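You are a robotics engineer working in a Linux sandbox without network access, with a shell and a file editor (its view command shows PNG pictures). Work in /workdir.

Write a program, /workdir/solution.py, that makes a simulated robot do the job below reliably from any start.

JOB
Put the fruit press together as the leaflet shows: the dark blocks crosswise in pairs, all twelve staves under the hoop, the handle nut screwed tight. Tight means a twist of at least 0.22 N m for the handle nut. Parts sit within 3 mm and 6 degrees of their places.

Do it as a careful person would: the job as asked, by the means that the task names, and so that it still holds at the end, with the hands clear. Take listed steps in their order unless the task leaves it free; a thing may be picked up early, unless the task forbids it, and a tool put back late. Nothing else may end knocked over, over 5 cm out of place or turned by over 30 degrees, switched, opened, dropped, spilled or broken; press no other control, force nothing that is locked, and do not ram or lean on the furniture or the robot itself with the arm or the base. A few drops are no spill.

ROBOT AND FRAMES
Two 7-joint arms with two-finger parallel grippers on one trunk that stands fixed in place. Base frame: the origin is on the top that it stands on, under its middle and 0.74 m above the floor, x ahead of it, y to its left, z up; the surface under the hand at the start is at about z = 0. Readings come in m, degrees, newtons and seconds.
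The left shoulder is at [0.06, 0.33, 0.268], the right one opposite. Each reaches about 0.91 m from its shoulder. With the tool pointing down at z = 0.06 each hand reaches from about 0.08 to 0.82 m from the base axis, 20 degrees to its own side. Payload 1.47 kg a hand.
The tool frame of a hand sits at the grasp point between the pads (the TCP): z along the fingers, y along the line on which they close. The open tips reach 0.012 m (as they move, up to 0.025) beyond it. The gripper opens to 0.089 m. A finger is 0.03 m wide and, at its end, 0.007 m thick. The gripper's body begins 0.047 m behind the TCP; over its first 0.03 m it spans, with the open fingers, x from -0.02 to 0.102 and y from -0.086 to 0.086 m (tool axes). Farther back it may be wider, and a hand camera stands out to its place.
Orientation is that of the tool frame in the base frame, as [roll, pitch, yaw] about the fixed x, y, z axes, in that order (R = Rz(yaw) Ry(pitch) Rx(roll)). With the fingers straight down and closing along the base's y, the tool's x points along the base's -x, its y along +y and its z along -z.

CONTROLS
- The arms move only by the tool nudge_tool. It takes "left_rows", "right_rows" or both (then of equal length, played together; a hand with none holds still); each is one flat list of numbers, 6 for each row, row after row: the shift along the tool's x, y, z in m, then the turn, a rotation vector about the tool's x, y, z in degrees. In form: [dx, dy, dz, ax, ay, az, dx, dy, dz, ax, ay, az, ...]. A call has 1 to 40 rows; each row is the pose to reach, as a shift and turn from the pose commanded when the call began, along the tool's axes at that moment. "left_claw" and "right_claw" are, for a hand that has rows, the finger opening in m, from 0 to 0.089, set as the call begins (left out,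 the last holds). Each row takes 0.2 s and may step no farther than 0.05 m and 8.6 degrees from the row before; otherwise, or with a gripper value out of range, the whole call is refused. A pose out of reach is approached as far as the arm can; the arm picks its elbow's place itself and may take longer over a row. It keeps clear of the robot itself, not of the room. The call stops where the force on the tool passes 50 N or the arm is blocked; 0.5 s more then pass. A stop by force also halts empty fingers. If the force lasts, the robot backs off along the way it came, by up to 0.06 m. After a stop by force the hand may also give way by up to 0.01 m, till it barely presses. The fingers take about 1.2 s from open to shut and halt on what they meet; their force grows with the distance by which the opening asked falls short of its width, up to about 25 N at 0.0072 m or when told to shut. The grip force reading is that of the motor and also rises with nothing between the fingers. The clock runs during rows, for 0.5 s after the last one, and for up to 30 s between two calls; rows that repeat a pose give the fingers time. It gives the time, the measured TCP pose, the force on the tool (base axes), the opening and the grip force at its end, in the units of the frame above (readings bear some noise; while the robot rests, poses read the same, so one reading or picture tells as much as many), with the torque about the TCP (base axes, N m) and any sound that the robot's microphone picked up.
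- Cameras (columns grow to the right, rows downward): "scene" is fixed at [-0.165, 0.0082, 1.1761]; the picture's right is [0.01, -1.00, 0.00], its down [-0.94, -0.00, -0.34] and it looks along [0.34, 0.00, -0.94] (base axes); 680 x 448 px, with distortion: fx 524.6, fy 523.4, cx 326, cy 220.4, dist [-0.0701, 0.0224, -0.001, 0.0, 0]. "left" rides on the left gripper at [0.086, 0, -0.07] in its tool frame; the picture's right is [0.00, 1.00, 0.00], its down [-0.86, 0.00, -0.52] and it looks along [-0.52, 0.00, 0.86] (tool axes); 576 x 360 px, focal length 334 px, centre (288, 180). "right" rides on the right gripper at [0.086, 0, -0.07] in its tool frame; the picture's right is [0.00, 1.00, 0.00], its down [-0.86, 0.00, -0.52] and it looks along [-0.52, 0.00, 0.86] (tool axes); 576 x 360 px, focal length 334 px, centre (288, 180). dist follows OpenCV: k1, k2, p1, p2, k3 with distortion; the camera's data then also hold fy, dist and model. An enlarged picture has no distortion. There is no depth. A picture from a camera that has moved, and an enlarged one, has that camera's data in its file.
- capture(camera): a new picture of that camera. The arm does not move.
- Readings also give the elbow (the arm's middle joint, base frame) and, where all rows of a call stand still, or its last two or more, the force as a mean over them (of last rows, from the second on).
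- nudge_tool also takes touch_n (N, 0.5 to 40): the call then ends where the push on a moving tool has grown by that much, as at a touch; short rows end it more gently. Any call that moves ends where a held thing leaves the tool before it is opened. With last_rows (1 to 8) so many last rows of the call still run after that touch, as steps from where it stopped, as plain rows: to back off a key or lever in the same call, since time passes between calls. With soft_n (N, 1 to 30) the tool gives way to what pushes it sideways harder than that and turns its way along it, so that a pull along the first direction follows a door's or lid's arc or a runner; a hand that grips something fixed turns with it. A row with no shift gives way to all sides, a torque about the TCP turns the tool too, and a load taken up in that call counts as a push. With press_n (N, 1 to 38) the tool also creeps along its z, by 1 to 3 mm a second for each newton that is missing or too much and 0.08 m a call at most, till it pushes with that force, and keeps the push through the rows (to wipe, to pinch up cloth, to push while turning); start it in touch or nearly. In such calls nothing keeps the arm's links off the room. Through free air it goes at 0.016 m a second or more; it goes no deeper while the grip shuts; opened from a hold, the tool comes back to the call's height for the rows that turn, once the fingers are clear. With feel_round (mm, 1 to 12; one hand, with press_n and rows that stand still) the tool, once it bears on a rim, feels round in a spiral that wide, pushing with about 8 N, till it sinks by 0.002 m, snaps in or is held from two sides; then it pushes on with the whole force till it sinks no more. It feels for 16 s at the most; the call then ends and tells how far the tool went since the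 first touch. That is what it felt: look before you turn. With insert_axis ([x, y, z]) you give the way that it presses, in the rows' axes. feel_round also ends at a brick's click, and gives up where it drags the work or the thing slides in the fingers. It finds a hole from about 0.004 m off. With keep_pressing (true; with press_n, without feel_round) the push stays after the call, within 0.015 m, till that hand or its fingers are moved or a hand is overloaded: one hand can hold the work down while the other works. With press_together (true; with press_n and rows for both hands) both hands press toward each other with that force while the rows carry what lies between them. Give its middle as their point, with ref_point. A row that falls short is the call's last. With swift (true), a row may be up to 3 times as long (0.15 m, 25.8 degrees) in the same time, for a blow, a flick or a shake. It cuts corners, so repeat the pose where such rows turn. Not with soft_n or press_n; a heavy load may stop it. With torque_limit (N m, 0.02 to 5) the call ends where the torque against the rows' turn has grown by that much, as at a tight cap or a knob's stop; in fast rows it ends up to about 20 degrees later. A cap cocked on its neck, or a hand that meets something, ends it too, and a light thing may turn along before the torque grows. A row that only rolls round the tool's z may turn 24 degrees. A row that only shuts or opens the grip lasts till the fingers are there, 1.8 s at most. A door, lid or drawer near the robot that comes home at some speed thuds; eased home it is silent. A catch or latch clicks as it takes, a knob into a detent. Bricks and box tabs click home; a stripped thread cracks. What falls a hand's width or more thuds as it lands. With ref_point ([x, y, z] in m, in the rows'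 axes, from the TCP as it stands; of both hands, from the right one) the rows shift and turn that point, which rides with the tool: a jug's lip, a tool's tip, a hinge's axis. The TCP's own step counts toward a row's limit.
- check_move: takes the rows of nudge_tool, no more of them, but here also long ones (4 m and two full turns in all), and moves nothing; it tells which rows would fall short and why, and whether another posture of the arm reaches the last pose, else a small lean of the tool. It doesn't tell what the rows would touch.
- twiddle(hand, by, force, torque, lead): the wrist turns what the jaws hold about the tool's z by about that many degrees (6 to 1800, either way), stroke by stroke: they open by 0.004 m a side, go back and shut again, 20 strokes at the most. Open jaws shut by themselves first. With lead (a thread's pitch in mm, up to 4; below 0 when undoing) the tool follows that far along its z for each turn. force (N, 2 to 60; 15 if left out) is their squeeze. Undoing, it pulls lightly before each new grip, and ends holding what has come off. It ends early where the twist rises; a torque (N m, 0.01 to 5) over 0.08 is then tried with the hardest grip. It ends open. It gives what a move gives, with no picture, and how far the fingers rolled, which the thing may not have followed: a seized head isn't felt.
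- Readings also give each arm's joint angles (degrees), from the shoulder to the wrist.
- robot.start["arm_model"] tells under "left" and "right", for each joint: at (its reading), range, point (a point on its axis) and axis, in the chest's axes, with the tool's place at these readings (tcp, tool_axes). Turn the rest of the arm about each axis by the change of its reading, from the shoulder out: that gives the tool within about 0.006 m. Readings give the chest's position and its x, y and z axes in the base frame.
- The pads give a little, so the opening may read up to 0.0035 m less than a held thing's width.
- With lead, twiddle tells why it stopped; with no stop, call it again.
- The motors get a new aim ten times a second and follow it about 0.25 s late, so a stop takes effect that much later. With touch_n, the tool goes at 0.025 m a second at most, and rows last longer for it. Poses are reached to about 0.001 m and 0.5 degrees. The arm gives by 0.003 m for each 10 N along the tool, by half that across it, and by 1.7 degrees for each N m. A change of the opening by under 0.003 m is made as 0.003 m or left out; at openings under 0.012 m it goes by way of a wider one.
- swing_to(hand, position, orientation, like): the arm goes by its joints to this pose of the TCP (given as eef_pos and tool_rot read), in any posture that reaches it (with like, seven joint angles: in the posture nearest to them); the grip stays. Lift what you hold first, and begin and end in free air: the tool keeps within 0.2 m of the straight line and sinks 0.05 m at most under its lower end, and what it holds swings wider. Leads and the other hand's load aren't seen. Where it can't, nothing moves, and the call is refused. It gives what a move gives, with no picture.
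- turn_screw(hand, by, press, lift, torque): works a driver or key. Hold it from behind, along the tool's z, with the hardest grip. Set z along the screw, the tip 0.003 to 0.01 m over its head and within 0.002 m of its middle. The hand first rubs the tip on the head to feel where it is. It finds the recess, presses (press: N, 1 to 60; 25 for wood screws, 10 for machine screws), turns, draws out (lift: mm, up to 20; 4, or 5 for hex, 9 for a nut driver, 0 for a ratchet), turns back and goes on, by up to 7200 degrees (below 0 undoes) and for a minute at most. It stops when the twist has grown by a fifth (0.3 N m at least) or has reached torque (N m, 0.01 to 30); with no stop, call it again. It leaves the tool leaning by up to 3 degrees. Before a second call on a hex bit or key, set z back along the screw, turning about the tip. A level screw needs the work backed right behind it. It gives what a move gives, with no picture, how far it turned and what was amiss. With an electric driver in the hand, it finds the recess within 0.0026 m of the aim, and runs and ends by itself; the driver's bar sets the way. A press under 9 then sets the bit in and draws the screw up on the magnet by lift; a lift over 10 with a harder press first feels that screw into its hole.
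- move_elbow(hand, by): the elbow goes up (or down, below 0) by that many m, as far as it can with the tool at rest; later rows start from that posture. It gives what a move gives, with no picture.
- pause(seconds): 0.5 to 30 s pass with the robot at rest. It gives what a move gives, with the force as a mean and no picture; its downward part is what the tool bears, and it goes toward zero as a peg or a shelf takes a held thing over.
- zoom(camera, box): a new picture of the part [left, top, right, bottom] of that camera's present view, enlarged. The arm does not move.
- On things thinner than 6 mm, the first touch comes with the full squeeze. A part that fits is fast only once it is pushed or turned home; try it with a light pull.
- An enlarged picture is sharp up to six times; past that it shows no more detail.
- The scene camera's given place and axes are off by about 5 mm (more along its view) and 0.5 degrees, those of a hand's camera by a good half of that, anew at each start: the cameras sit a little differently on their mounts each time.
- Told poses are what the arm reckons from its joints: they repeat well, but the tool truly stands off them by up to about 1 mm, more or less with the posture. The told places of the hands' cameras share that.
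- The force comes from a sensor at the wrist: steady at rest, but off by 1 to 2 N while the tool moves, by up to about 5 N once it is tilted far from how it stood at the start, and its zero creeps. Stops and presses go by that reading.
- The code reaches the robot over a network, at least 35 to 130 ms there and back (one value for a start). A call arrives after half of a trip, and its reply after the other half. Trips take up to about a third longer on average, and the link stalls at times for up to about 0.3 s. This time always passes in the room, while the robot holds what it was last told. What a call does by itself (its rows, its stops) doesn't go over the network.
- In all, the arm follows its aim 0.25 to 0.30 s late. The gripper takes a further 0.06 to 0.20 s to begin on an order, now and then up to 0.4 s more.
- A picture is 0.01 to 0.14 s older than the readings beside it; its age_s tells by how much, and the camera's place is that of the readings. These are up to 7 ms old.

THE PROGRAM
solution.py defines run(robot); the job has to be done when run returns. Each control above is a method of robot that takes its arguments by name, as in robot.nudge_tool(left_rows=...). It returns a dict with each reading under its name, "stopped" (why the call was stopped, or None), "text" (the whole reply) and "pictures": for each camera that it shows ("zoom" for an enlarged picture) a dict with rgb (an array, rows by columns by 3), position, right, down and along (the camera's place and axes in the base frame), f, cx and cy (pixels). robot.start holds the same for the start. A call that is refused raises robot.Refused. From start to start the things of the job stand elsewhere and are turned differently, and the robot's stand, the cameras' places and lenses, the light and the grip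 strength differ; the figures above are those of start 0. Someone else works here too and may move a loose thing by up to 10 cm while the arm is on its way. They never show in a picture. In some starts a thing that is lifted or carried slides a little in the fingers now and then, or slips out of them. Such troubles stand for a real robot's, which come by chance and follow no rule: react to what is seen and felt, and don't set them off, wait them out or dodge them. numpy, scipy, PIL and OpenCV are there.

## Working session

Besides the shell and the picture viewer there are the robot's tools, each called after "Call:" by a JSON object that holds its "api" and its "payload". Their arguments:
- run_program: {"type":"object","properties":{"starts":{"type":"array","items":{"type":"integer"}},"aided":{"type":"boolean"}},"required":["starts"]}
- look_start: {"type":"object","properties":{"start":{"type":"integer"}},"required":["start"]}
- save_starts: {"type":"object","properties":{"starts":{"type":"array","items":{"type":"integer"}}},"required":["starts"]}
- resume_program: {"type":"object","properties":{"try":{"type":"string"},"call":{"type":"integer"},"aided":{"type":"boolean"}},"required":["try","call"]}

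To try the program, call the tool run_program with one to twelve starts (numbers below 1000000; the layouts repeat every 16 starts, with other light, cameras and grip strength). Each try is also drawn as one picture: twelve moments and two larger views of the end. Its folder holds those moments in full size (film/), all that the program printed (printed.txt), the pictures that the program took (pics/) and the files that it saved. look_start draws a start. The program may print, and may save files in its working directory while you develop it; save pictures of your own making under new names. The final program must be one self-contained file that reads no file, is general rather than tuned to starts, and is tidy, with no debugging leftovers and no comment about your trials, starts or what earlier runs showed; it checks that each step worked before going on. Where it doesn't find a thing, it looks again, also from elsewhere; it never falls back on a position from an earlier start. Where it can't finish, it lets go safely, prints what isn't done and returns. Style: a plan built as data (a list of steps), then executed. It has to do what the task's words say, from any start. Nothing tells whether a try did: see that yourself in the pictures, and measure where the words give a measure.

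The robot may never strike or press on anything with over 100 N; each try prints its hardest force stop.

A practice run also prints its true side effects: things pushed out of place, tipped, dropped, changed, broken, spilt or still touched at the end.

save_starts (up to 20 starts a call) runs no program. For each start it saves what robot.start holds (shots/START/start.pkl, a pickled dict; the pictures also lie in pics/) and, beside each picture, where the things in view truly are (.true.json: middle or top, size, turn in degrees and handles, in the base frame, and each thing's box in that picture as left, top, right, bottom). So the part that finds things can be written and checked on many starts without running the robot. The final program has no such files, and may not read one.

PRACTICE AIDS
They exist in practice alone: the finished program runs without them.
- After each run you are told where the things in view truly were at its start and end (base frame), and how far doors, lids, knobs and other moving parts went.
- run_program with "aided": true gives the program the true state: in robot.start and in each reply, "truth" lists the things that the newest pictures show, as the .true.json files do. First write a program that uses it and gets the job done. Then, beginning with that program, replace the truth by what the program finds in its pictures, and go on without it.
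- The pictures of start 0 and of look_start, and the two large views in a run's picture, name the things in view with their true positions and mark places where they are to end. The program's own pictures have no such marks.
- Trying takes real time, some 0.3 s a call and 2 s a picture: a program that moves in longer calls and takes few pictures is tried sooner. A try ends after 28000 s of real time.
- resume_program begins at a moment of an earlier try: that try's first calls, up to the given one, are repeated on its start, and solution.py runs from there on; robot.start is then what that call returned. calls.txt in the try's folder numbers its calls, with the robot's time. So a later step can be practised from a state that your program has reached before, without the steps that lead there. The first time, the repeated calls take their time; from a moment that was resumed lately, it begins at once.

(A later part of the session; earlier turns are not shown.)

```bash
cd /workdir; cat src/30_arm.py src/40_rig.py
```

```text
# ---------------------------------------------------------------- arms and grippers

WIDE_OPEN = 0.089
CAMERA_TILT = 31.05
CAMERA_MOUNT = shift(0.086, 0, -0.07) @ turn(y=-CAMERA_TILT) @ turn(z=90)
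# Capsules of the right arm when it stands straight, from the shoulder: link, one end, other end, radius.
LINKS = [
    (0, (0, 0, -0.268), (0, 0, 0), 0.055),
    (1, (0, 0, 0), (0, 0.08, 0), 0.05),
    (2, (0, 0.085, 0), (0, 0.085, 0.11), 0.045),
    (2, (0, 0.08, 0.11), (0, 0, 0.11), 0.052),
    (2, (0, 0, 0.11), (0, 0, 0.2), 0.05),
    (3, (0, 0, 0.2), (0.0525, 0.015, 0.293), 0.052),
    (3, (0.0525, 0.015, 0.293), (0.0525, -0.075, 0.293), 0.047),
    (4, (0.0525, -0.08, 0.293), (-0.025, -0.08, 0.375), 0.045),
    (4, (-0.025, -0.075, 0.375), (-0.025, 0, 0.375), 0.047),
    (4, (-0.025, 0, 0.375), (-0.025, 0, 0.5), 0.045),
    (5, (-0.025, 0, 0.5), (-0.025, -0.065, 0.59), 0.035),
    (5, (-0.025, -0.06, 0.6355), (-0.025, 0.01, 0.6355), 0.043),
    (6, (-0.025, 0, 0.6355), (-0.101, 0, 0.62), 0.046),
    (6, (-0.101, 0, 0.61), (-0.101, 0, 0.72), 0.044)]


def tip_reach(opening):
    """How far the finger tips stand beyond the TCP."""
    return np.sqrt(0.055 ** 2 - (opening / 2 - 0.008) ** 2) - 0.030


def finger_shape(opening):
    tip, half = tip_reach(opening), opening / 2
    return Shape("fingers", 360, [solid for side in (-1, 1) for solid in (
        box(about(0.032), (side * half, side * (half + 0.007)), (tip - 0.042, tip)),
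        box(about(0.022), (side * half, side * (half + 0.014)), (tip - 0.05, tip - 0.0125)))])


def gripper_balls(opening):
    """Balls (x, y, z, radius) in the tool frame that fill the gripper and its camera."""
    tip, half = tip_reach(opening), opening / 2
    corner = [np.interp(opening, (0.009, 0.022, 0.05, 0.089), values)
              for values in ((0.046, 0.052, 0.064, 0.076), (-0.049, -0.050, -0.057, -0.071))]
    side = [(x, half + 0.0035, tip - 0.003 - back, 0.0035)
            for x in np.linspace(-0.013, 0.013, 5) for back in (0, 0.009, 0.018, 0.03)]
    side += [(x, half + 0.007, tip - back, 0.0065) for x in (-0.004, 0.004) for back in (0.018, 0.028, 0.038)]
    side += [(0, y, z, 0.011) for y, z in np.linspace((half + 0.008, tip - 0.047), corner, 4)]
    side += [(x, y, -0.053, 0.007) for x in (-0.016, 0.016) for y in (0.005, 0.018, 0.031, 0.044)]
    side += [(0, 0.029, -0.072, 0.025), (0, 0.022, -0.103, 0.032), (0, 0.012, -0.14, 0.04)]
    middle = [(0.084, 0, -0.086, 0.019), (0.099, 0, -0.078, 0.018), (0.045, 0, -0.117, 0.016),
              (0.064, 0, -0.103, 0.016), (-0.042, 0, -0.10, 0.026)]
    return np.vstack([side, np.array(side) * (1, -1, 1, 1), middle])


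class Arm:
    """Kinematics of one arm. Every method takes and gives many postures at once."""

    def __init__(self, model, chest, hand):
        self.at, self.range = np.array(model["at"]), np.array(model["range"])
        self.axes, self.points = unit(np.array(model["axis"])), np.array(model["point"]) + chest
        self.shoulder = self.points[0]
        self.mirror = -1 if hand == "left" else 1
        self.tool = shift(*(np.array(model["tcp"]) + chest))
        self.tool[:3, :3] = Rotation.from_matrix(np.transpose(model["tool_axes"])).as_matrix()
        straight = self.links(np.zeros((1, 7)))[0]
        balls = [(link, carry(inverse(straight[link]), centre * (1, self.mirror, 1) + self.shoulder), radius)
                 for link, one, other, radius in LINKS for centre in spaced(one, other, 0.04)]
        self.ball_links, self.ball_centres, self.radii = map(np.array, zip(*balls))

    def links(self, postures):
        poses = np.tile(np.eye(4), (len(postures), 8, 1, 1))
        for joint, (axis, point) in enumerate(zip(self.axes, self.points)):
            angle = np.radians(postures[:, joint] - self.at[joint])[:, None, None]
            cross = np.cross(np.eye(3), axis)
            step = poses[:, joint + 1]
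            step[:, :3, :3] += np.sin(angle) * cross + (1 - np.cos(angle)) * (cross @ cross)
            step[:, :3, 3] = point - step[:, :3, :3] @ point
            poses[:, joint + 1] = poses[:, joint] @ step
        return poses

    def tool_poses(self, postures):
        return self.links(postures)[:, 7] @ self.tool

    def balls(self, postures):
        poses = self.links(postures)[:, self.ball_links]
        return np.einsum("nkij,kj->nki", poses[..., :3, :3], self.ball_centres) + poses[..., :3, 3]

    def joints(self, links):
        """Points on the joints' axes, and these axes."""
        turned = links[:, :7, :3, :3]
        return (np.einsum("nkij,kj->nki", turned, self.points) + links[:, :7, :3, 3],
                np.einsum("nkij,kj->nki", turned, self.axes))

    def solve(self, pose, postures, rounds=8, locked=()):
        """The postures moved till the tool is at the pose, and which of them got there."""
        postures = np.array(postures, float)
        for _ in range(rounds):
            links = self.links(postures)
            tool = links[:, 7] @ self.tool
            points, axes = self.joints(links)
            jacobian = np.concatenate([np.cross(axes, tool[:, None, :3, 3] - points), 0.3 * axes], 2)
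            jacobian[:, list(locked)] = 0
            twist = Rotation.from_matrix(pose[:3, :3] @ tool[:, :3, :3].transpose(0, 2, 1)).as_rotvec()
            error = np.concatenate([pose[:3, 3] - tool[:, :3, 3], 0.3 * twist], 1)
            normal = jacobian.transpose(0, 2, 1) @ jacobian + 1e-4 * np.eye(6)
            step = (jacobian @ np.linalg.solve(normal, error[..., None]))[..., 0]
            postures += np.degrees(step / np.maximum(1, 2 * np.abs(step).max(1, keepdims=True)))
        return postures, np.linalg.norm(error, axis=1) < 5e-4

    def postures(self, pose):
        """Postures that reach the pose, spread over the elbow's circle."""
        x, y, _ = pose[:3, 3] - self.shoulder
        bearing = self.mirror * np.degrees(np.arctan2(y, x))
        seeds = [(bearing - roll, pitch, roll, 110, 0, 80, 0) for roll in range(-135, 136, 15) for pitch in (-30, 20)]
        postures, reached = self.solve(pose, seeds, 25, locked=[2])
        postures = (postures + 180) % 360 - 180
        return postures[reached & (self.leeway(postures) > 0)]

    def leeway(self, postures):
        """How far the joints stay from their limits, and the elbow from being straight."""
        limits = np.minimum(postures - self.range[:, 0], self.range[:, 1] - postures).min(1)
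        return np.minimum(limits, postures[:, 3] - 25)

    def swivel(self, postures):
        """How far the elbow is turned away from its highest place."""
        points, _ = self.joints(self.links(postures))
        line = unit(points[:, 5] - self.shoulder)
        elbow, up = unit(np.cross(line, points[:, 3] - self.shoulder)), unit(np.cross(line, (0, 0, 1)))
        return np.degrees(np.arccos(np.clip((elbow * up).sum(1), -1, 1)))


# ---------------------------------------------------------------- moving

Route = namedtuple("Route", "cost hand poses posture")
Load = namedtuple("Load", "thing in_hand width")


class Rig:
    """The robot, with what is known of the room around it."""

    def __init__(self, robot):
        self.robot, self.state = robot, robot.start
        chest = np.array(self.state["chest position"])
        self.arms = {hand: Arm(self.state["arm_model"][hand], chest, hand) for hand in HANDS}
        self.things = [Thing(CAMERA_POLE, np.eye(4))]
        self.load = dict.fromkeys(HANDS)
        self.camera_error = {hand: np.eye(4) for hand in HANDS}
        self.table_colour = {}
        right = self.arms["right"]
        self.side_wall = min(-0.46, (right.balls(self.posture("right")[None])[..., 1] - right.radii).min() - 0.01)
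        self.far_wall = 0.72
        self.ground = 0.0

    def command(self, control, **arguments):
        try:
            reply = getattr(self.robot, control)(**arguments)
        except self.robot.Refused as refusal:
            raise Trouble(f"{control} was refused: {refusal}") from refusal
        if "left_eef_pos" in reply:
            self.state = reply
        for hand, load in self.load.items():
            if load and (self.opening(hand) < load.width - 0.004 or "left the tool" in (reply.get("stopped") or "")):
                self.load[hand], load.thing.pose = None, self.pose(hand) @ load.in_hand
                raise Trouble(f"the {load.thing.shape.name} slipped out of the fingers")
        return reply

    def pose(self, hand):
        pose = shift(*self.state[hand + "_eef_pos"])
        pose[:3, :3] = Rotation.from_euler("xyz", self.state[hand + "_tool_rot"], degrees=True).as_matrix()
        return pose

    def posture(self, hand):
        return np.array(self.state[hand + "_joint angles"])

    def opening(self, hand):
        return float(np.clip(self.state[hand + "_opening"], 0, WIDE_OPEN))

    def force(self, hand):
        return np.array(self.state[hand + "_contact_force"])

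    def other(self, hand):
        return HANDS[1 - HANDS.index(hand)]

    def body(self, hand, posture=None):
        """Centres and radii of the balls that fill an arm and its gripper, as they stand or in a posture."""
        arm, gripper = self.arms[hand], gripper_balls(self.opening(hand))
        postures = np.array([self.posture(hand) if posture is None else posture])
        centres = np.vstack([arm.balls(postures)[0], carry(arm.tool_poses(postures)[0], gripper[:, :3])])
        return centres, np.r_[arm.radii, gripper[:, 3]]

    def room_gaps(self, centres, radii, spare=()):
        """How far balls stay from the table, the walls and the known things."""
        gaps = np.min([centres[..., 2] - self.ground, centres[..., 1] - self.side_wall,
                       self.far_wall - centres[..., 0]], axis=0) - radii
        for thing in self.things:
            if thing not in spare:
                gaps = np.minimum(gaps, thing.gaps(centres, radii))
        return gaps

    def hand_gap(self, pose, opening, spare=()):
        balls = gripper_balls(opening)
        return self.room_gaps(carry(pose, balls[:, :3]), balls[:, 3], spare).min()

    def clearance(self, hand, postures, with_hand=True, other_posture=None):
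        """For each posture, the least gap between this arm and anything else."""
        def gaps_to(balls, sizes, others, other_sizes):
            return (np.linalg.norm(balls[:, :, None] - others[..., None, :, :], axis=-1)
                    - sizes[:, None] - other_sizes).min((1, 2))

        arm, load = self.arms[hand], self.load[hand]
        links, moving = arm.balls(postures), arm.ball_links >= 2
        tools = arm.tool_poses(postures)
        balls = gripper_balls(self.opening(hand))
        if not with_hand:
            balls = balls[balls[:, 3] > 0.015]
        elif load:
            balls = np.vstack([balls, np.pad(carry(load.in_hand, load.thing.shape.skin), ((0, 0), (0, 1)))])
        end = np.einsum("nij,kj->nki", tools[:, :3, :3], balls[:, :3]) + tools[:, None, :3, 3]
        centres, radii = np.hstack([links[:, moving], end]), np.r_[arm.radii[moving], balls[:, 3]]
        count = len(radii) if with_hand else moving.sum()
        gaps = self.room_gaps(centres[:, :count], radii[:count], [load.thing] if load else []).min(1)
        wrist, trunk = arm.ball_links >= 5, arm.ball_links <= 2
        gaps = np.minimum(gaps, gaps_to(np.hstack([links[:, wrist], end]), np.r_[arm.radii[wrist], balls[:, 3]],
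                                        links[:, trunk], arm.radii[trunk]))
        others, sizes = self.body(self.other(hand), other_posture)
        return np.minimum(gaps, gaps_to(centres, radii, others[sizes > 0.01], sizes[sizes > 0.01]) - 0.015)

    def route(self, hand, poses, other_posture=None):
        """The best posture at the first pose from which the arm can go on through the others."""
        arm = self.arms[hand]
        postures = arm.postures(poses[-1])
        costs = np.zeros(len(postures))
        for pose in reversed(poses):
            if len(postures):
                postures, reached = arm.solve(pose, postures)
                leeway, gap = arm.leeway(postures), self.clearance(hand, postures, False, other_posture)
                costs = np.maximum(costs, 0.01 * arm.swivel(postures) + 0.06 * np.maximum(20 - leeway, 0)
                                   + 40 * np.maximum(0.05 - gap, 0) + 0.03 * np.maximum(25 - postures[:, 5], 0)
                                   + 0.01 * np.maximum(np.abs(postures[:, 2]) - 60, 0))
                good = reached & (leeway > 4) & (gap > 0.012)
                postures, costs = postures[good], costs[good]
        if not len(postures):
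            return None
        change = np.abs(postures - self.posture(hand))
        costs += 0.003 * change[:, :6].max(1) + 0.001 * change[:, 6]
        return Route(costs.min(), hand, poses, postures[costs.argmin()])

    def way_to(self, hand, goal):
        """Postures between which the arm can swing freely from where it is to the goal."""
        arm, start = self.arms[hand], self.posture(hand)
        ends = np.minimum(self.clearance(hand, np.array([start, goal])) - 0.004, 0.025)

        def free(stops):
            path = np.vstack([spaced(one, other, 5) for one, other in zip(stops, stops[1:])])
            from_ends = np.linalg.norm(path[:, None] - [start, goal], axis=2)
            needed = np.minimum((ends + 0.0008 * from_ends).min(1), 0.025)
            return all((self.clearance(hand, path[part::3]) > needed[part::3]).all() for part in range(min(3, len(path))))

        if free([start, goal]):
            return [goal]
        both = np.array([start, goal])
        for height in (0.06, 0.12, 0.2):
            lifted = [arm.solve(raised(pose, height), [posture])[0][0] for pose, posture in zip(arm.tool_poses(both), both)]
            if arm.leeway(np.array(lifted)).min() > 3 and free([start, *lifted, goal]):
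                return [*lifted, goal]
        chance = np.random.default_rng(0)
        middles = start + (goal - start) * chance.uniform(0.2, 0.8, (400, 1)) + chance.normal(0, 30, (400, 7))
        middles = middles[arm.leeway(middles) > 5]
        middles = middles[(arm.tool_poses(middles)[:, 2, 2] < -0.3) & (self.clearance(hand, middles) > 0.04)]
        for middle in sorted(middles, key=lambda stop: np.linalg.norm(stop - both, axis=1).sum())[:60]:
            if free([start, middle, goal]):
                return [middle, goal]
        raise Trouble(f"no free way for the {hand} arm")

    def swing(self, hand, goal, pose=None):
        """Go by the joints, in pieces so short that the tool stays near a straight line."""
        arm, start = self.arms[hand], self.posture(hand)
        tools = arm.tool_poses(np.linspace(start, goal, 11))
        track = tools[:, :3, 3]
        bulge = np.linalg.norm(track - np.linspace(track[0], track[-1], 11), axis=1).max()
        if bulge > 0.15 or track[:, 2].min() < track[[0, -1], 2].min() - 0.03:
            self.swing(hand, (start + goal) / 2)
            return self.swing(hand, goal, pose)
        pose = tools[-1] if pose is None else pose
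        angles = Rotation.from_matrix(pose[:3, :3]).as_euler("xyz", degrees=True)
        reply = self.command("swing_to", hand=hand, position=pose[:3, 3].tolist(),
                             orientation=angles.tolist(), like=goal.tolist())
        if reply["stopped"]:
            raise Trouble(f"the {hand} arm was stopped: {reply['stopped']}")

    def travel(self, route):
        """Go to the first pose of a route."""
        if route is None:
            raise Trouble("out of reach")
        *stops, goal = self.way_to(route.hand, route.posture)
        for stop in stops:
            self.swing(route.hand, stop)
        self.swing(route.hand, goal, route.poses[0])

    def slide(self, hand, pose, step=0.025, pivot=np.eye(4), claw=None, **options):
        """Move the tool straight to the pose, turning about a pivot in the tool frame. Tells why it stopped."""
        twist = twist_of(inverse(self.pose(hand) @ pivot) @ pose @ pivot)
        distance, angle = apart(self.pose(hand), pose)
        count = min(39, int(max(distance / step, angle / 6)) + 1)
        rows = [twist_of(pivot @ pose_of(twist * min(1, row / count)) @ inverse(pivot)) for row in range(1, count + 2)]
        if claw is not None:
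            options[hand + "_claw"] = float(claw)
        return self.command("nudge_tool", **{hand + "_rows": np.ravel(rows).tolist()}, **options)["stopped"]

    def settle(self, hand, pose, **options):
        """Slide to the pose through free air and take out what error is left."""
        for _ in range(3):
            stopped = self.slide(hand, pose, **options)
            if stopped:
                raise Trouble(f"the {hand} hand was stopped: {stopped}")
            distance, angle = apart(self.pose(hand), pose)
            if distance < 0.0005 and angle < 0.3:
                break

    def claw(self, hand, opening):
        """Set the fingers and give the opening that they reach."""
        self.command("nudge_tool", **{hand + "_rows": [0.0] * 12, hand + "_claw": float(opening)})
        return self.opening(hand)

    def picture(self, hand, middle=None, radius=None):
        """A view from a hand's camera, enlarged about a ball if one is given."""
        plain = self.robot.start["pictures"][hand]
        height, width = plain["rgb"].shape[:2]
        if middle is not None:
            x, y, depth = carry(inverse(self.pose(hand) @ CAMERA_MOUNT @ self.camera_error[hand]), middle)
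            half = max(plain["f"] * radius / max(depth, 0.01) * np.hypot(1, y / depth), height / 8) / height * np.array([width, height])
            if half[1] < 0.45 * height:
                centre = np.clip(plain["f"] * np.array([x, y]) / depth + (plain["cx"], plain["cy"]), half, (width, height) - half)
                reply = self.command("zoom", camera=hand, box=np.r_[centre - half, centre + half].round().tolist())
                return View(self, hand, reply["pictures"]["zoom"])
        return View(self, hand, self.command("capture", camera=hand)["pictures"][hand])
```

```bash
cd /workdir; cat src/50_view.py
```

```text
# ---------------------------------------------------------------- seeing

Outline = namedtuple("Outline", "points directions share")
Match = namedtuple("Match", "pose edges colour share")


def ramp(values, none, full):
    return np.clip((values - none) / (full - none), 0, 1)


class View:
    """One picture of a hand's camera, with what stood in its way."""

    def __init__(self, rig, hand, picture):
        self.rig, self.hand, self.tool = rig, hand, rig.pose(hand)
        self.told = shift(*picture["position"])
        self.told[:3, :3] = Rotation.from_matrix(np.transpose([picture[axis] for axis in ("right", "down", "along")])).as_matrix()
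        self.focal, self.centre = picture["f"], np.array([picture["cx"], picture["cy"]]) - 0.5
        self.rgb = picture["rgb"].astype(np.float32)
        self.size = np.array(self.rgb.shape[1::-1])
        self.level = cv2.GaussianBlur(np.sqrt(self.rgb + 10), (0, 0), 0.8)
        along = cv2.blur(self.level, (1, 5))
        self.faint = max(0.12, 3 * float(np.median(np.linalg.norm(along[:, 2:] - along[:, :-2], axis=2))))
        self.fingers = Thing(finger_shape(rig.opening(hand)), self.tool)
        arm = rig.arms[hand]
        lower = arm.ball_links <= 4
        centres, radii = rig.body(rig.other(hand))
        self.ball_centres = np.vstack([arm.balls(rig.posture(hand)[None])[0, lower], centres[radii > 0.006]])
        self.ball_radii = np.r_[arm.radii[lower], radii[radii > 0.006]]
        self.colours = {}

    @property
    def camera(self):
        return self.told @ self.rig.camera_error[self.hand]

    @property
    def eye(self):
        return self.camera[:3, 3]

    def flatten(self, local):
        return self.focal * local[..., :2] / np.maximum(local[..., 2:], 1e-3) + self.centre

    def project(self, points):
        return self.flatten(carry(inverse(self.camera), points))

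    def on_plane(self, pixels, height):
        """Where the pixels' rays meet a level plane."""
        rays = np.c_[(pixels - self.centre) / self.focal, np.ones(len(pixels))] @ self.camera[:3, :3].T
        return self.eye + rays * ((height - self.eye[2]) / np.minimum(rays[:, 2:], -0.05))

    def pixel_size(self, point):
        return np.linalg.norm(point - self.eye) / self.focal

    def frames(self, pixels):
        return ((pixels > 3) & (pixels < self.size - 4)).all(-1)

    def shows(self, points, others=()):
        """Which points lie in the picture with nothing known before them."""
        eye, shown = self.eye, self.frames(self.project(points))
        if shown.any():
            ways, balls = points[shown] - eye, self.ball_centres - eye
            lengths = (ways ** 2).sum(1)[:, None]
            along = np.clip(ways @ balls.T / lengths, 0, 1)
            clear = ((balls ** 2).sum(1) - 2 * along * (ways @ balls.T) + along ** 2 * lengths > self.ball_radii ** 2).all(1)
            near = eye + ways - 0.003 * unit(ways)
            for thing in (self.fingers, *others):
                clear &= ~thing.hides(eye, near, 0.001)
            shown[shown] = clear
        return shown

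    def own_edges(self, thing, pixels_apart):
        """The edges that a thing turns to the camera."""
        eye, step = carry(inverse(thing.pose), self.eye), pixels_apart * self.pixel_size(thing.middle)
        points, directions = map(np.vstack, zip(*[solid.edges(eye, step) for solid in thing.shape.solids if solid.drawn]))
        points, directions = carry(thing.pose, points), directions @ thing.pose[:3, :3].T
        across = np.linalg.norm(np.cross(directions, unit(points - self.eye)), axis=1) > 0.25
        seen = across & ~thing.hides(self.eye, points, -0.0002)
        return points[seen], directions[seen]

    def outline(self, thing, others=()):
        points, directions = self.own_edges(thing, 5)
        shown = self.shows(points, [other for other in others if other is not thing])
        return Outline(points[shown], directions[shown], shown.mean() if len(shown) else 0)

    def sample(self, image, pixels):
        flat = pixels.reshape(len(pixels), -1, 2).astype(np.float32)
        values = cv2.remap(image, flat, None, cv2.INTER_LINEAR, borderMode=cv2.BORDER_REPLICATE)
        return values.reshape(pixels.shape[:-1] + image.shape[2:])

    def nearest_edges(self, outline, reach):
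        """For each point: its pixel, the normal there, and how far along it the picture has an edge (or nan)."""
        pixels = self.project(outline.points)
        along = unit(self.project(outline.points + 1e-4 * outline.directions) - pixels)
        normals = along[:, ::-1] * (1, -1)
        steps = np.arange(-np.ceil(reach) - 2, np.ceil(reach) + 3)
        grid = pixels[:, None, None] + steps[:, None, None] * normals[:, None, None] + np.arange(-2, 3)[:, None] * along[:, None, None]
        profile = self.sample(self.level, grid).mean(2)
        strength = np.linalg.norm(profile[:, 2:] - profile[:, :-2], axis=2)
        before, here, after = strength[:, :-2], strength[:, 1:-1], strength[:, 2:]
        offsets = steps[2:-2] + 0.5 * (before - after) / np.minimum(before - 2 * here + after, -1e-6)
        peaks = (here >= before) & (here > after) & (here > self.faint)
        worth = peaks * np.sqrt(np.minimum(here, 8 * self.faint)) * np.exp(-(steps[2:-2] / reach) ** 2)
        best = np.arange(len(pixels)), worth.argmax(1)
        return pixels, normals, np.where(peaks[best], offsets[best], np.nan)

    def table_pixels(self):
        """The colours that the picture has where the table lies before the robot."""
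        points = np.stack(np.meshgrid(spaced(0.05, 0.55, 0.01), spaced(-0.42, 0.42, 0.01), 0.0), -1).reshape(-1, 3)
        columns, rows = self.project(points[self.shows(points)]).astype(int).T
        return self.rgb[rows, columns]

    def colour(self, name):
        """How well each pixel has a colour, judged against that of the table."""
        if not self.colours:
            light = np.log((cv2.GaussianBlur(self.rgb, (0, 0), 1.0) + 6) / (self.rig.table_colour[self.hand] + 6))
            red, yellow, bright = light[..., 0] - light[..., 1], light[..., 1] - light[..., 2], light.mean(2)
            hue, strength = np.degrees(np.arctan2(yellow, red)), np.hypot(red, yellow)
            grey = ramp(strength, 0.28, 0.18)
            self.colours = {
                "red": ramp(np.abs(hue + 12), 28, 20) * ramp(strength, 0.07, 0.13),
                "dark": ramp(np.abs(hue - 29), 26, 19) * ramp(strength, 0.05, 0.1) * ramp(bright, 0.1, -0.15),
                "oak": ramp(np.abs(hue - 60), 20, 13) * ramp(strength, 0.15, 0.25),
                "black": grey * ramp(bright, -0.35, -0.7),
                "steel": grey}
        return self.colours[name]

    def unblocked(self, others):
        """The mask of the pixels that look on the table past all that is known."""
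        grid = np.stack(np.meshgrid(*[np.arange(2, side, 4) for side in self.size]), -1)
        points = self.on_plane(grid.reshape(-1, 2), 0.01)
        return cv2.resize(self.shows(points, others).reshape(grid.shape[:2]).astype(np.float32), tuple(self.size))

    @cached_property
    def edge_maps(self):
        """For six directions, how well an edge with that normal lies near each pixel."""
        size = self.pixel_size(self.on_plane(self.centre[None], 0)[0])
        level = cv2.GaussianBlur(self.level, (0, 0), max(0.3, 0.0005 / size))
        across, down = (cv2.Sobel(level, -1, *order) * max(1, 0.0005 / size) / 4 for order in ((1, 0), (0, 1)))
        whole = np.sqrt((across ** 2 + down ** 2).sum(2))
        brush = cv2.getStructuringElement(cv2.MORPH_ELLIPSE, (2 * int(0.002 / size + 0.5) + 1,) * 2)
        maps = []
        for angle in np.radians(np.arange(0, 180, 30)):
            part = np.linalg.norm(across * np.cos(angle) + down * np.sin(angle), axis=2).astype(np.float32)
            edge = ramp(part, self.faint, 3 * self.faint) * (part > 0.9 * whole)
            maps.append(cv2.GaussianBlur(cv2.dilate(edge, brush), (0, 0), 0.001 / size) - 0.3)
        return np.array(maps)

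    def support(self, maps, points, directions):
        """The edge maps' values for edges through points; rows of points share their directions."""
        pixels, first = self.project(points), points.reshape(-1, *directions.shape)[0]
        along = self.project(first + 1e-4 * directions) - self.project(first)
        bins = np.round(np.degrees(np.arctan2(along[:, 0], -along[:, 1])) / 30).astype(int) % 6
        columns, rows = np.moveaxis(np.clip(pixels + 0.5, 0, self.size - 1).astype(int), -1, 0)
        return maps[bins, rows, columns] * self.frames(pixels)


def adjust(shape, views, poses_of, spread, reaches, others=(), seen=None):
    """The values for which poses_of(values), one pose for each view, lays the shape's edges on the pictures'.

    Edges are first sought about the poses in seen, where these are given.
    """
    spread = np.array(spread, float)
    values = np.zeros(len(spread))
    for reach in reaches:
        pairs = []
        for index, (view, pose) in enumerate(zip(views, seen or poses_of(values * spread))):
            thing = Thing(shape, pose)
            outline = view.outline(thing, others)
            if len(outline.points):
                span = max(2, reach / view.pixel_size(thing.middle))
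                pixels, normals, offsets = view.nearest_edges(outline, span)
                good = ~np.isnan(offsets)
                pairs.append((index, inverse(view.camera), carry(inverse(pose), outline.points[good]),
                              (pixels + normals * offsets[:, None])[good], normals[good] / (0.3 * span)))
        if not pairs:
            break

        def misses(trial):
            poses = poses_of(trial * spread)
            return np.concatenate([((views[index].flatten(carry(back @ poses[index], points)) - pixels) * normals).sum(1)
                                   for index, back, points, pixels, normals in pairs])

        now = misses(values)
        slopes = np.transpose([(misses(values + 0.01 * step) - now) / 0.01 for step in np.eye(len(values))])
        change = np.zeros(len(values))
        for softness in (100, 3, 2, 1, 1):
            weighted = slopes.T * 0.25 / (1 + ((now + slopes @ change) / softness) ** 2) ** 1.5
            change = -np.linalg.solve(weighted @ slopes + np.eye(len(values)), weighted @ now + values)
        values, seen = values + change, None
    return values * spread


def judge(thing, view, others=()):
    """How well a view bears out a thing: the shares of its edges and its colours that are there, and of it that shows."""
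    others = [other for other in others if other is not thing]
    outline = view.outline(thing, others)
    if len(outline.points) < 8:
        return Match(thing.pose, 0.0, 0.0, 0.0)
    near = max(1.2, 0.0008 / view.pixel_size(thing.middle))
    edges = np.mean(np.abs(view.nearest_edges(outline, 1.5 * near)[2]) < near)
    tints = []
    for colour, core in thing.shape.cores.items():
        points = carry(thing.pose, core)
        points = points[view.shows(points, others)]
        if len(points):
            tints.append(view.sample(view.colour(colour), view.project(points)[:, None]).mean())
    return Match(thing.pose, edges, min(tints, default=1.0), outline.share)


def refit(thing, view, spread, reaches, others=(), axes=np.eye(4)):
    """Fit a thing to a view; spread tells how far it may shift and turn along the axes."""
    others = [other for other in others if other is not thing]
    hinge = shift(*thing.middle)
    hinge[:3, :3] = axes[:3, :3]
    rest = inverse(hinge) @ thing.pose
    twist = adjust(thing.shape, [view], lambda twist: [hinge @ pose_of(twist) @ rest], spread, reaches, others)
    return judge(Thing(thing.shape, hinge @ pose_of(twist) @ rest), view, others)


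def hunt(view, shape, poses, others, area, most=6):
    """Places in a view where a thing may lie in one of the poses, shifted over an area; the likeliest first."""
    corners = view.on_plane(np.array([(0, 0), (0, 1), (1, 0), (1, 1)]) * view.size, 0)[:, :2]
    low, high = np.maximum(corners.min(0) - shape.radius, area[0]), np.minimum(corners.max(0) + shape.radius, area[1])
    step = max(0.004, shape.radius / 35)
    spots = np.stack(np.meshgrid(np.arange(low[0], high[0], step), np.arange(low[1], high[1], step), 0.0), -1).reshape(-1, 3)
    if not len(spots):
        return []
    free = view.unblocked(others)
    maps, found = view.edge_maps * free, []
    colour, core = next(iter(shape.cores.items()), (None, None))
    if colour:
        core, tint = core[::max(1, len(core) // 10)], view.colour(colour) * free
        size = view.pixel_size(view.on_plane(view.centre[None], 0)[0])
        close = cv2.distanceTransform((tint < 0.5).astype(np.uint8), cv2.DIST_L2, 3) < (0.004 + np.ptp(core, axis=0).max() / 2) / size
        middles = view.project(spots + carry(poses[0], shape.middle))
        spots, middles = spots[view.frames(middles)], middles[view.frames(middles)].astype(int)
        spots = spots[close[middles[:, 1], middles[:, 0]]]
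    for pose in poses:
        places, tints = spots, np.ones(len(spots))
        if colour:
            columns, rows = np.clip(view.project(spots[:, None] + carry(pose, core)), 0, view.size - 1).astype(int).T
            tints = tint[rows, columns].mean(0)
            places, tints = spots[tints > 0.45], tints[tints > 0.45]
        cells = np.floor(places[:, :2] / (0.08 + shape.radius)) @ (1, 1000)
        for cell in np.unique(cells):
            inside = places[cells == cell]
            middle = inside.mean(0)
            points, directions = view.own_edges(Thing(shape, shift(*middle) @ pose), max(5, 0.1 * shape.radius / view.pixel_size(middle)))
            if len(points):
                scores = view.support(maps, points - middle + inside[:, None], directions).mean(1) + 0.2 * (tints[cells == cell] - 1)
                found += [(scores[index], shift(*inside[index]) @ pose) for index in np.argsort(-scores)[:4] if scores[index] > 0.05]
    chosen = []
    for _, pose in sorted(found, key=lambda pair: -pair[0]):
        if all(np.linalg.norm(carry(pose, shape.middle) - carry(other, shape.middle)) > 0.6 * shape.radius for other in chosen):
            chosen.append(pose)
            if len(chosen) == most:
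                break
    return chosen


def table_edge(views, axis, places, along, length, others):
    """The first of the places on an axis where a straight edge of some length crosses the table's plane, or None."""
    points = np.zeros((len(places), len(along), 3))
    points[..., axis], points[..., 1 - axis] = places[:, None], along
    directions = np.tile(np.eye(3)[1 - axis], (len(along), 1))
    edges = []
    for view in views:
        shown = view.shows(points.reshape(-1, 3), others).reshape(points.shape[:2])
        there = (view.support(view.edge_maps, points, directions) > 0.15) & shown
        long_enough = (there.sum(1) * (along[1] - along[0]) > length) & (there.sum(1) > 0.85 * shown.sum(1))
        edges += list(np.flatnonzero(long_enough)[:1])
    return places[min(edges)] if edges else None
```

```bash
cd /workdir; cat src/60_room.py
```

```text
# ---------------------------------------------------------------- knowing the table

STOCK = ((FULL_RACK, 2), (DISC, 1), (HOOP, 1), (COLLAR, 1), (BLOCK, 4), (NUT, 1))
LYING = {BLOCK: [shift(-BLOCK_HEIGHT / 2, 0, 0.011) @ ALONG_X],
         STAVE: [shift(-STAVE_LENGTH / 2, 0, 0.005) @ ALONG_X, shift(-STAVE_LENGTH / 2, 0, 0.014) @ ALONG_X @ turn(z=90)],
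         NUT: [shift(-HUB_HEIGHT / 2, 0, HUB_RADIUS) @ ALONG_X]}
FIRST_LOOKS = (("left", 0.42, 0.42), ("right", 0.42, -0.05), ("right", 0.2, -0.12), ("right", 0.36, -0.5),
               ("left", 0.15, 0.15), ("left", 0.4, 0.15))
FURTHER_LOOKS = [("left" if y > 0 else "right", x, y) for y in (0.55, -0.4, 0.25, -0.15, -0.7, 0.02, 0.8) for x in (0.25, 0.55, 0.05)]
ON_TABLE = (0.01, 0.01, 0.0002, 0.1, 0.1, 10)
UNCALIBRATED = (0.01, 0.01, 0.008, 0.4, 0.4, 3)
FROM_AFAR = (0.005, 0.003, 0.002, 0.002)
FROM_NEAR = (0.005, 0.003, 0.0015, 0.001, 0.0006)


def viewpoint(target, distance, heading, elevation):
    """The tool pose from which the camera looks at a point, so many degrees below the horizon."""
    tool = pointing_down(heading, elevation - 90 + CAMERA_TILT)
    return shift(*(target - carry(tool @ CAMERA_MOUNT, np.array([0, 0, distance])))) @ tool


def resting_poses(shape, fallen=False):
    """The poses, about the origin, in which a thing is laid out on the table, or may lie after a fall."""
    upright = [turn(z=angle) for angle in range(0, shape.period or 1, 6 if shape.radius > 0.08 else 12)]
    lying = [turn(z=angle) @ pose for pose in LYING.get(shape, ()) for angle in range(0, 180 if shape.reversible else 360, 9)]
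    return upright + lying if fallen else lying if shape is NUT else upright


def merit(match):
    return match.edges * match.colour * min(1, 0.4 + match.share)


def believable(match, share=0.45):
    return match.edges > 0.6 and match.colour > 0.6 and match.share > share


def cheapest(routes):
    return min(filter(None, routes), key=lambda route: route.cost, default=None)


class Room:
    """Finds the things on the table and keeps track of them."""

    def __init__(self, rig):
        self.rig, self.things = rig, rig.things
        self.pan = None
        self.seated, self.parking = {}, {}
        self.at_work = None

    def area(self):
        return np.array([(-0.08, self.rig.side_wall - (0.45 if self.pan is None else 0)), (self.rig.far_wall, 1.0)])

    def loose(self, shape):
        return [thing for thing in self.things if thing.shape is shape and thing not in self.seated]

    def move_pan(self, pose):
        self.pan.pose = pose
        for thing, seat in self.seated.items():
            thing.pose = pose @ seat

    def find_parking(self):
        """Choose for each hand a place up on its own side, out of the other's way."""
        rig, middle = self.rig, self.pan.pose[:2, 3]
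        for hand, arm in rig.arms.items():
            routes = []
            for x, y, heading in product((0.2, 0.32, 0.44), (0.38, 0.48, 0.58), (0, 90 * arm.mirror, 180)):
                pose = shift(x, middle[1] - arm.mirror * y, 0.38) @ pointing_down(heading)
                route = rig.route(hand, [pose], np.zeros(7)) if rig.hand_gap(pose, WIDE_OPEN) > 0.04 else None
                if route:
                    nearest = np.linalg.norm(arm.balls(route.posture[None])[0, arm.ball_links > 2, :2] - middle, axis=1).min()
                    routes.append(route._replace(cost=route.cost + 6 * max(0, 0.42 - nearest)))
            self.parking[hand] = cheapest(routes)

    def call_on(self, hand):
        """Give a hand the middle of the table."""
        if self.at_work != hand:
            self.rig.travel(self.parking[self.rig.other(hand)])
            self.at_work = hand

    def look(self, hand, target, distance, headings=range(0, 360, 45), elevations=(90, 75, 60), radius=None):
        """A picture of a point from the handiest of several sides."""
        rig, target = self.rig, np.array(target)
        routes = []
        for heading in headings:
            for elevation in elevations:
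                pose = viewpoint(target, distance, heading, elevation)
                route = rig.route(hand, [pose]) if rig.hand_gap(pose, rig.opening(hand)) > 0.02 else None
                routes.append(route and route._replace(cost=route.cost + 0.01 * abs(elevation - elevations[0])))
        rig.travel(cheapest(routes))
        return rig.picture(hand, radius and target, radius)

    def sightings(self, shape, views, poses=None, area=None, spread=ON_TABLE):
        """Believable places of a shape in the views where nothing else is known to be; the best first."""
        others = [thing for thing in self.things if thing.shape is not UNSEEN]
        area = self.area() if area is None else area
        matches = [refit(Thing(shape, pose), view, spread, FROM_AFAR, others)
                   for view in views for pose in hunt(view, shape, poses or resting_poses(shape), others, area)]
        bases = np.array([arm.shoulder[:2] for arm in self.rig.arms.values()])
        found = []
        for match in sorted(filter(believable, matches), key=merit, reverse=True):
            thing = Thing(shape, match.pose)
            skin = carry(match.pose, shape.skin)
            if (all(np.mean(other.gaps(skin, 0) < -0.002) < 0.1 for other in others)
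                    and all(np.linalg.norm(thing.middle - other.middle) > 0.6 * shape.radius for other in found)
                    and np.linalg.norm(skin[:, None, :2] - bases, axis=2).min() > 0.05):
                found.append(thing)
        return found

    def find_walls(self, views):
        rig, known = self.rig, [thing for thing in self.things if thing.shape is not UNSEEN]
        side = table_edge(views, 1, np.arange(rig.side_wall + 0.02, -1.1, -0.003), spaced(0.1, 0.72, 0.005), 0.2, known)
        far = table_edge(views, 0, np.arange(0.7, 1.1, 0.003), spaced(-0.9, 0.9, 0.005), 0.12, known)
        rig.side_wall = rig.side_wall if side is None else side + 0.005
        rig.far_wall = rig.far_wall if far is None else far - 0.005

    def find_leaflet(self, views):
        """Put the leaflet's stand in the place of the room that was kept free for it."""
        known = [thing for thing in self.things if thing.shape is not UNSEEN]
        spots = np.stack(np.meshgrid(spaced(0.42, 0.72, 0.005), self.pan.pose[1, 3] + spaced(-0.4, 0.4, 0.005), 0.0), -1).reshape(-1, 3)
        points, directions = LEAFLET.solids[0].edges(np.zeros(3), 0.025)
        points, directions = points[::2], directions[::2]
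        angles = range(-12, 13, 2)
        scores = np.zeros((len(angles), len(spots)))
        for view in views:
            maps = view.edge_maps * view.unblocked(known)
            for row, angle in zip(scores, angles):
                row += view.support(maps, carry(turn(z=angle), points) + spots[:, None], carry(turn(z=angle), directions)).mean(1)
        angle, spot = np.unravel_index(scores.argmax(), scores.shape)
        note("leaflet", scores.max())
        if scores.max() > 0.3:
            self.things[:] = known + [Thing(LEAFLET, shift(*spots[spot]) @ turn(z=angles[angle]))]

    def turn_pan(self, shape, views, angles):
        """Turn the pan's frame by that one of the angles at which the views bear out a shape best."""
        poses = [self.pan.pose @ turn(z=angle) for angle in angles]
        others = [thing for thing in self.things if thing.shape not in (shape, UNSEEN)]
        worth = [sum((match.edges - 0.3) * match.share for match in (judge(Thing(shape, pose), view, others) for view in views))
                 for pose in poses]
        note("turn", shape.name, np.round(np.sort(worth)[-3:], 1))
        self.move_pan(poses[np.argmax(worth)])

    def calibrate(self, hand):
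        """Learn how the camera sits on its hand from views of the pan from all round."""
        rig, views, seen = self.rig, [], []
        self.call_on(hand)
        target = carry(self.pan.pose, np.array([0, 0, 0.05]))
        first = heading_of(rig.pose(hand) @ turn(y=180))
        for quarter, distance in enumerate((0.28, 0.28, 0.28, 0.28, 0.38)):
            headings = first + 90 * quarter + np.array([0, -20, 20])
            try:
                view = self.look(hand, target, distance, headings, (85, 75) if quarter == 4 else (62, 75))
            except Trouble:
                continue
            near = self.pan.pose[:2, 3] + [[-0.025], [0.025]]
            matches = [refit(Thing(PAN, pose), view, UNCALIBRATED, (0.003, 0.003, 0.002, 0.001))
                       for height in spaced(-0.015, 0.015, 0.006)
                       for pose in hunt(view, PAN, [shift(z=height) @ turn(z=heading_of(self.pan.pose))], [], near, 1)]
            for match in sorted(filter(believable, matches), key=merit)[-1:]:
                views.append(view)
                seen.append(match.pose)
        if len(views) < 3:
            raise Trouble(f"the {hand} camera did not see the pan from enough sides")

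        def pan_pose(values):
            return self.pan.pose @ shift(*values[6:8]) @ turn(z=values[8])

        def poses_of(values):
            return [view.camera @ inverse(pose_of(values[:6])) @ inverse(view.camera) @ pan_pose(values) for view in views]

        def improve(seen):
            values = adjust(PAN, views, poses_of, (0.004, 0.004, 0.008) + (0.6,) * 3 + (0.02, 0.02, 3), (0.002, 0.0015, 0.001), seen=seen)
            rig.camera_error[hand] = rig.camera_error[hand] @ pose_of(values[:6])
            self.move_pan(pan_pose(values))

        improve(seen)
        self.turn_pan(PAN, views, range(-14, 15, 2))
        improve(None)
        note("calib", hand, len(views), twist_of(rig.camera_error[hand]), self.pan.pose[:2, 3], round(heading_of(self.pan.pose), 1), np.round([judge(self.pan, view).edges for view in views], 2))
        return views

    def count_stock(self, views):
        """Add what the views show of the parts that are still missing, and tell whether all are there."""
        for shape, count in STOCK:
            missing = count - len(self.loose(RACK if shape is FULL_RACK else shape))
            for thing in self.sightings(shape, views)[:missing] if missing else ():
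                if shape is FULL_RACK:
                    self.things += [Thing(RACK, thing.pose)] + [Thing(STAVE, thing.pose @ place) for place in RACK_PLACES]
                else:
                    self.things.append(thing)
        return all(len(self.loose(RACK if shape is FULL_RACK else shape)) == count for shape, count in STOCK)

    def take_stock(self):
        """Find the walls, the pan and all parts, and calibrate both cameras."""
        rig, further = self.rig, iter(FURTHER_LOOKS)
        rig.ground = SPINDLE_TOP
        self.things.append(Thing(UNSEEN, np.eye(4)))
        views = [View(rig, hand, rig.robot.start["pictures"][hand]) for hand in HANDS]

        def overlook(hand, x, y):
            try:
                if self.pan:
                    self.call_on(hand)
                views.append(self.look(hand, (x, y, 0), 0.5, (0, 180, -45, -90, 45, 90) if abs(y) > 0.45 else (0, 180)))
            except Trouble as trouble:
                note(trouble)

        def look_further(what):
            look = next(further, None)
            if look is None:
                raise Trouble(f"could not find {what}")
            overlook(*look)

        for look in FIRST_LOOKS:
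            overlook(*look)
        for hand in HANDS:
            rig.table_colour[hand] = np.median(np.vstack([view.table_pixels() for view in views if view.hand == hand]), axis=0)
        pans = self.sightings(PAN, views[2:], spread=UNCALIBRATED)
        while not pans:
            look_further("the pan")
            pans = self.sightings(PAN, views[-1:], spread=UNCALIBRATED)
        self.pan = Thing(PAN, levelled(pans[0].pose))
        self.things.append(self.pan)
        self.find_walls(views)
        self.find_parking()
        close = self.calibrate("right") + self.calibrate("left")
        self.turn_pan(SPOUT, close, range(0, 360, 30))
        self.find_leaflet(views)
        self.find_walls(views)
        rig.ground = 0.0
        complete = self.count_stock(views)
        while not complete:
            look_further("all parts")
            complete = self.count_stock(views[-1:])
        note("walls", rig.side_wall, rig.far_wall, [(t.shape.name, t.pose[:2, 3].round(3).tolist(), round(heading_of(t.pose))) for t in self.things if t.shape is not STAVE])

    def group_of(self, thing):
        """The things that stand and move together with this one."""
        for rack in self.loose(RACK) if thing.shape is STAVE else ():
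            staves = [stave for stave in self.loose(STAVE) if rack.gaps(stave.pose[None, :3, 3], 0)[0] < 0]
            if thing in staves:
                return [rack] + staves
        return [thing]

    def move_group(self, group, pose):
        change = pose @ inverse(group[0].pose)
        for member in group:
            member.pose = change @ member.pose

    def seek(self, hand, thing):
        """Find a thing again that was moved or has fallen."""
        group = self.group_of(thing) if thing in self.things else [thing]
        whole = joined(group)
        self.things[:] = [other for other in self.things if other not in group]
        spot = whole.middle * (1, 1, 0)
        for distance, headings in ((0.32, range(0, 360, 45)), (0.45, (0, 45, -45)), (0.45, (180, 135, -135))):
            view = self.look(hand, spot, distance, headings)
            found = self.sightings(whole.shape, [view], resting_poses(whole.shape, True), spot[:2] + [[-0.25], [0.25]])
            note("seek", whole.shape.name, [show(one.pose) for one in found])
            if found:
                self.move_group(group, found[0].pose)
                self.things += group
                return
        raise Trouble(f"could not find the {thing.shape.name} again")

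    def free_spots(self, thing):
        """Places on the table with room all round for a thing, the roomiest and nearest first."""
        rig = self.rig
        spots = np.stack(np.meshgrid(spaced(0.14, 0.52, 0.02), self.pan.pose[1, 3] + spaced(-0.5, 0.5, 0.02), 0.02), -1).reshape(-1, 3)
        gaps = np.min([other.gaps(spots, 0.0) for other in self.things if other is not thing] + [spots[:, 1] - rig.side_wall - 0.06]
                      + [np.linalg.norm(spots[:, :2] - arm.shoulder[:2], axis=1) - 0.14 for arm in rig.arms.values()], axis=0)
        chosen = []
        for index in np.argsort(0.1 * np.linalg.norm(spots - thing.middle, axis=1) - np.minimum(gaps, 0.11)):
            if gaps[index] > thing.shape.radius + 0.01 and all(np.linalg.norm(spots[index] - other) > 0.1 for other in chosen):
                chosen.append(spots[index])
        return [shift(*spot[:2]) for spot in chosen[:6]]
```

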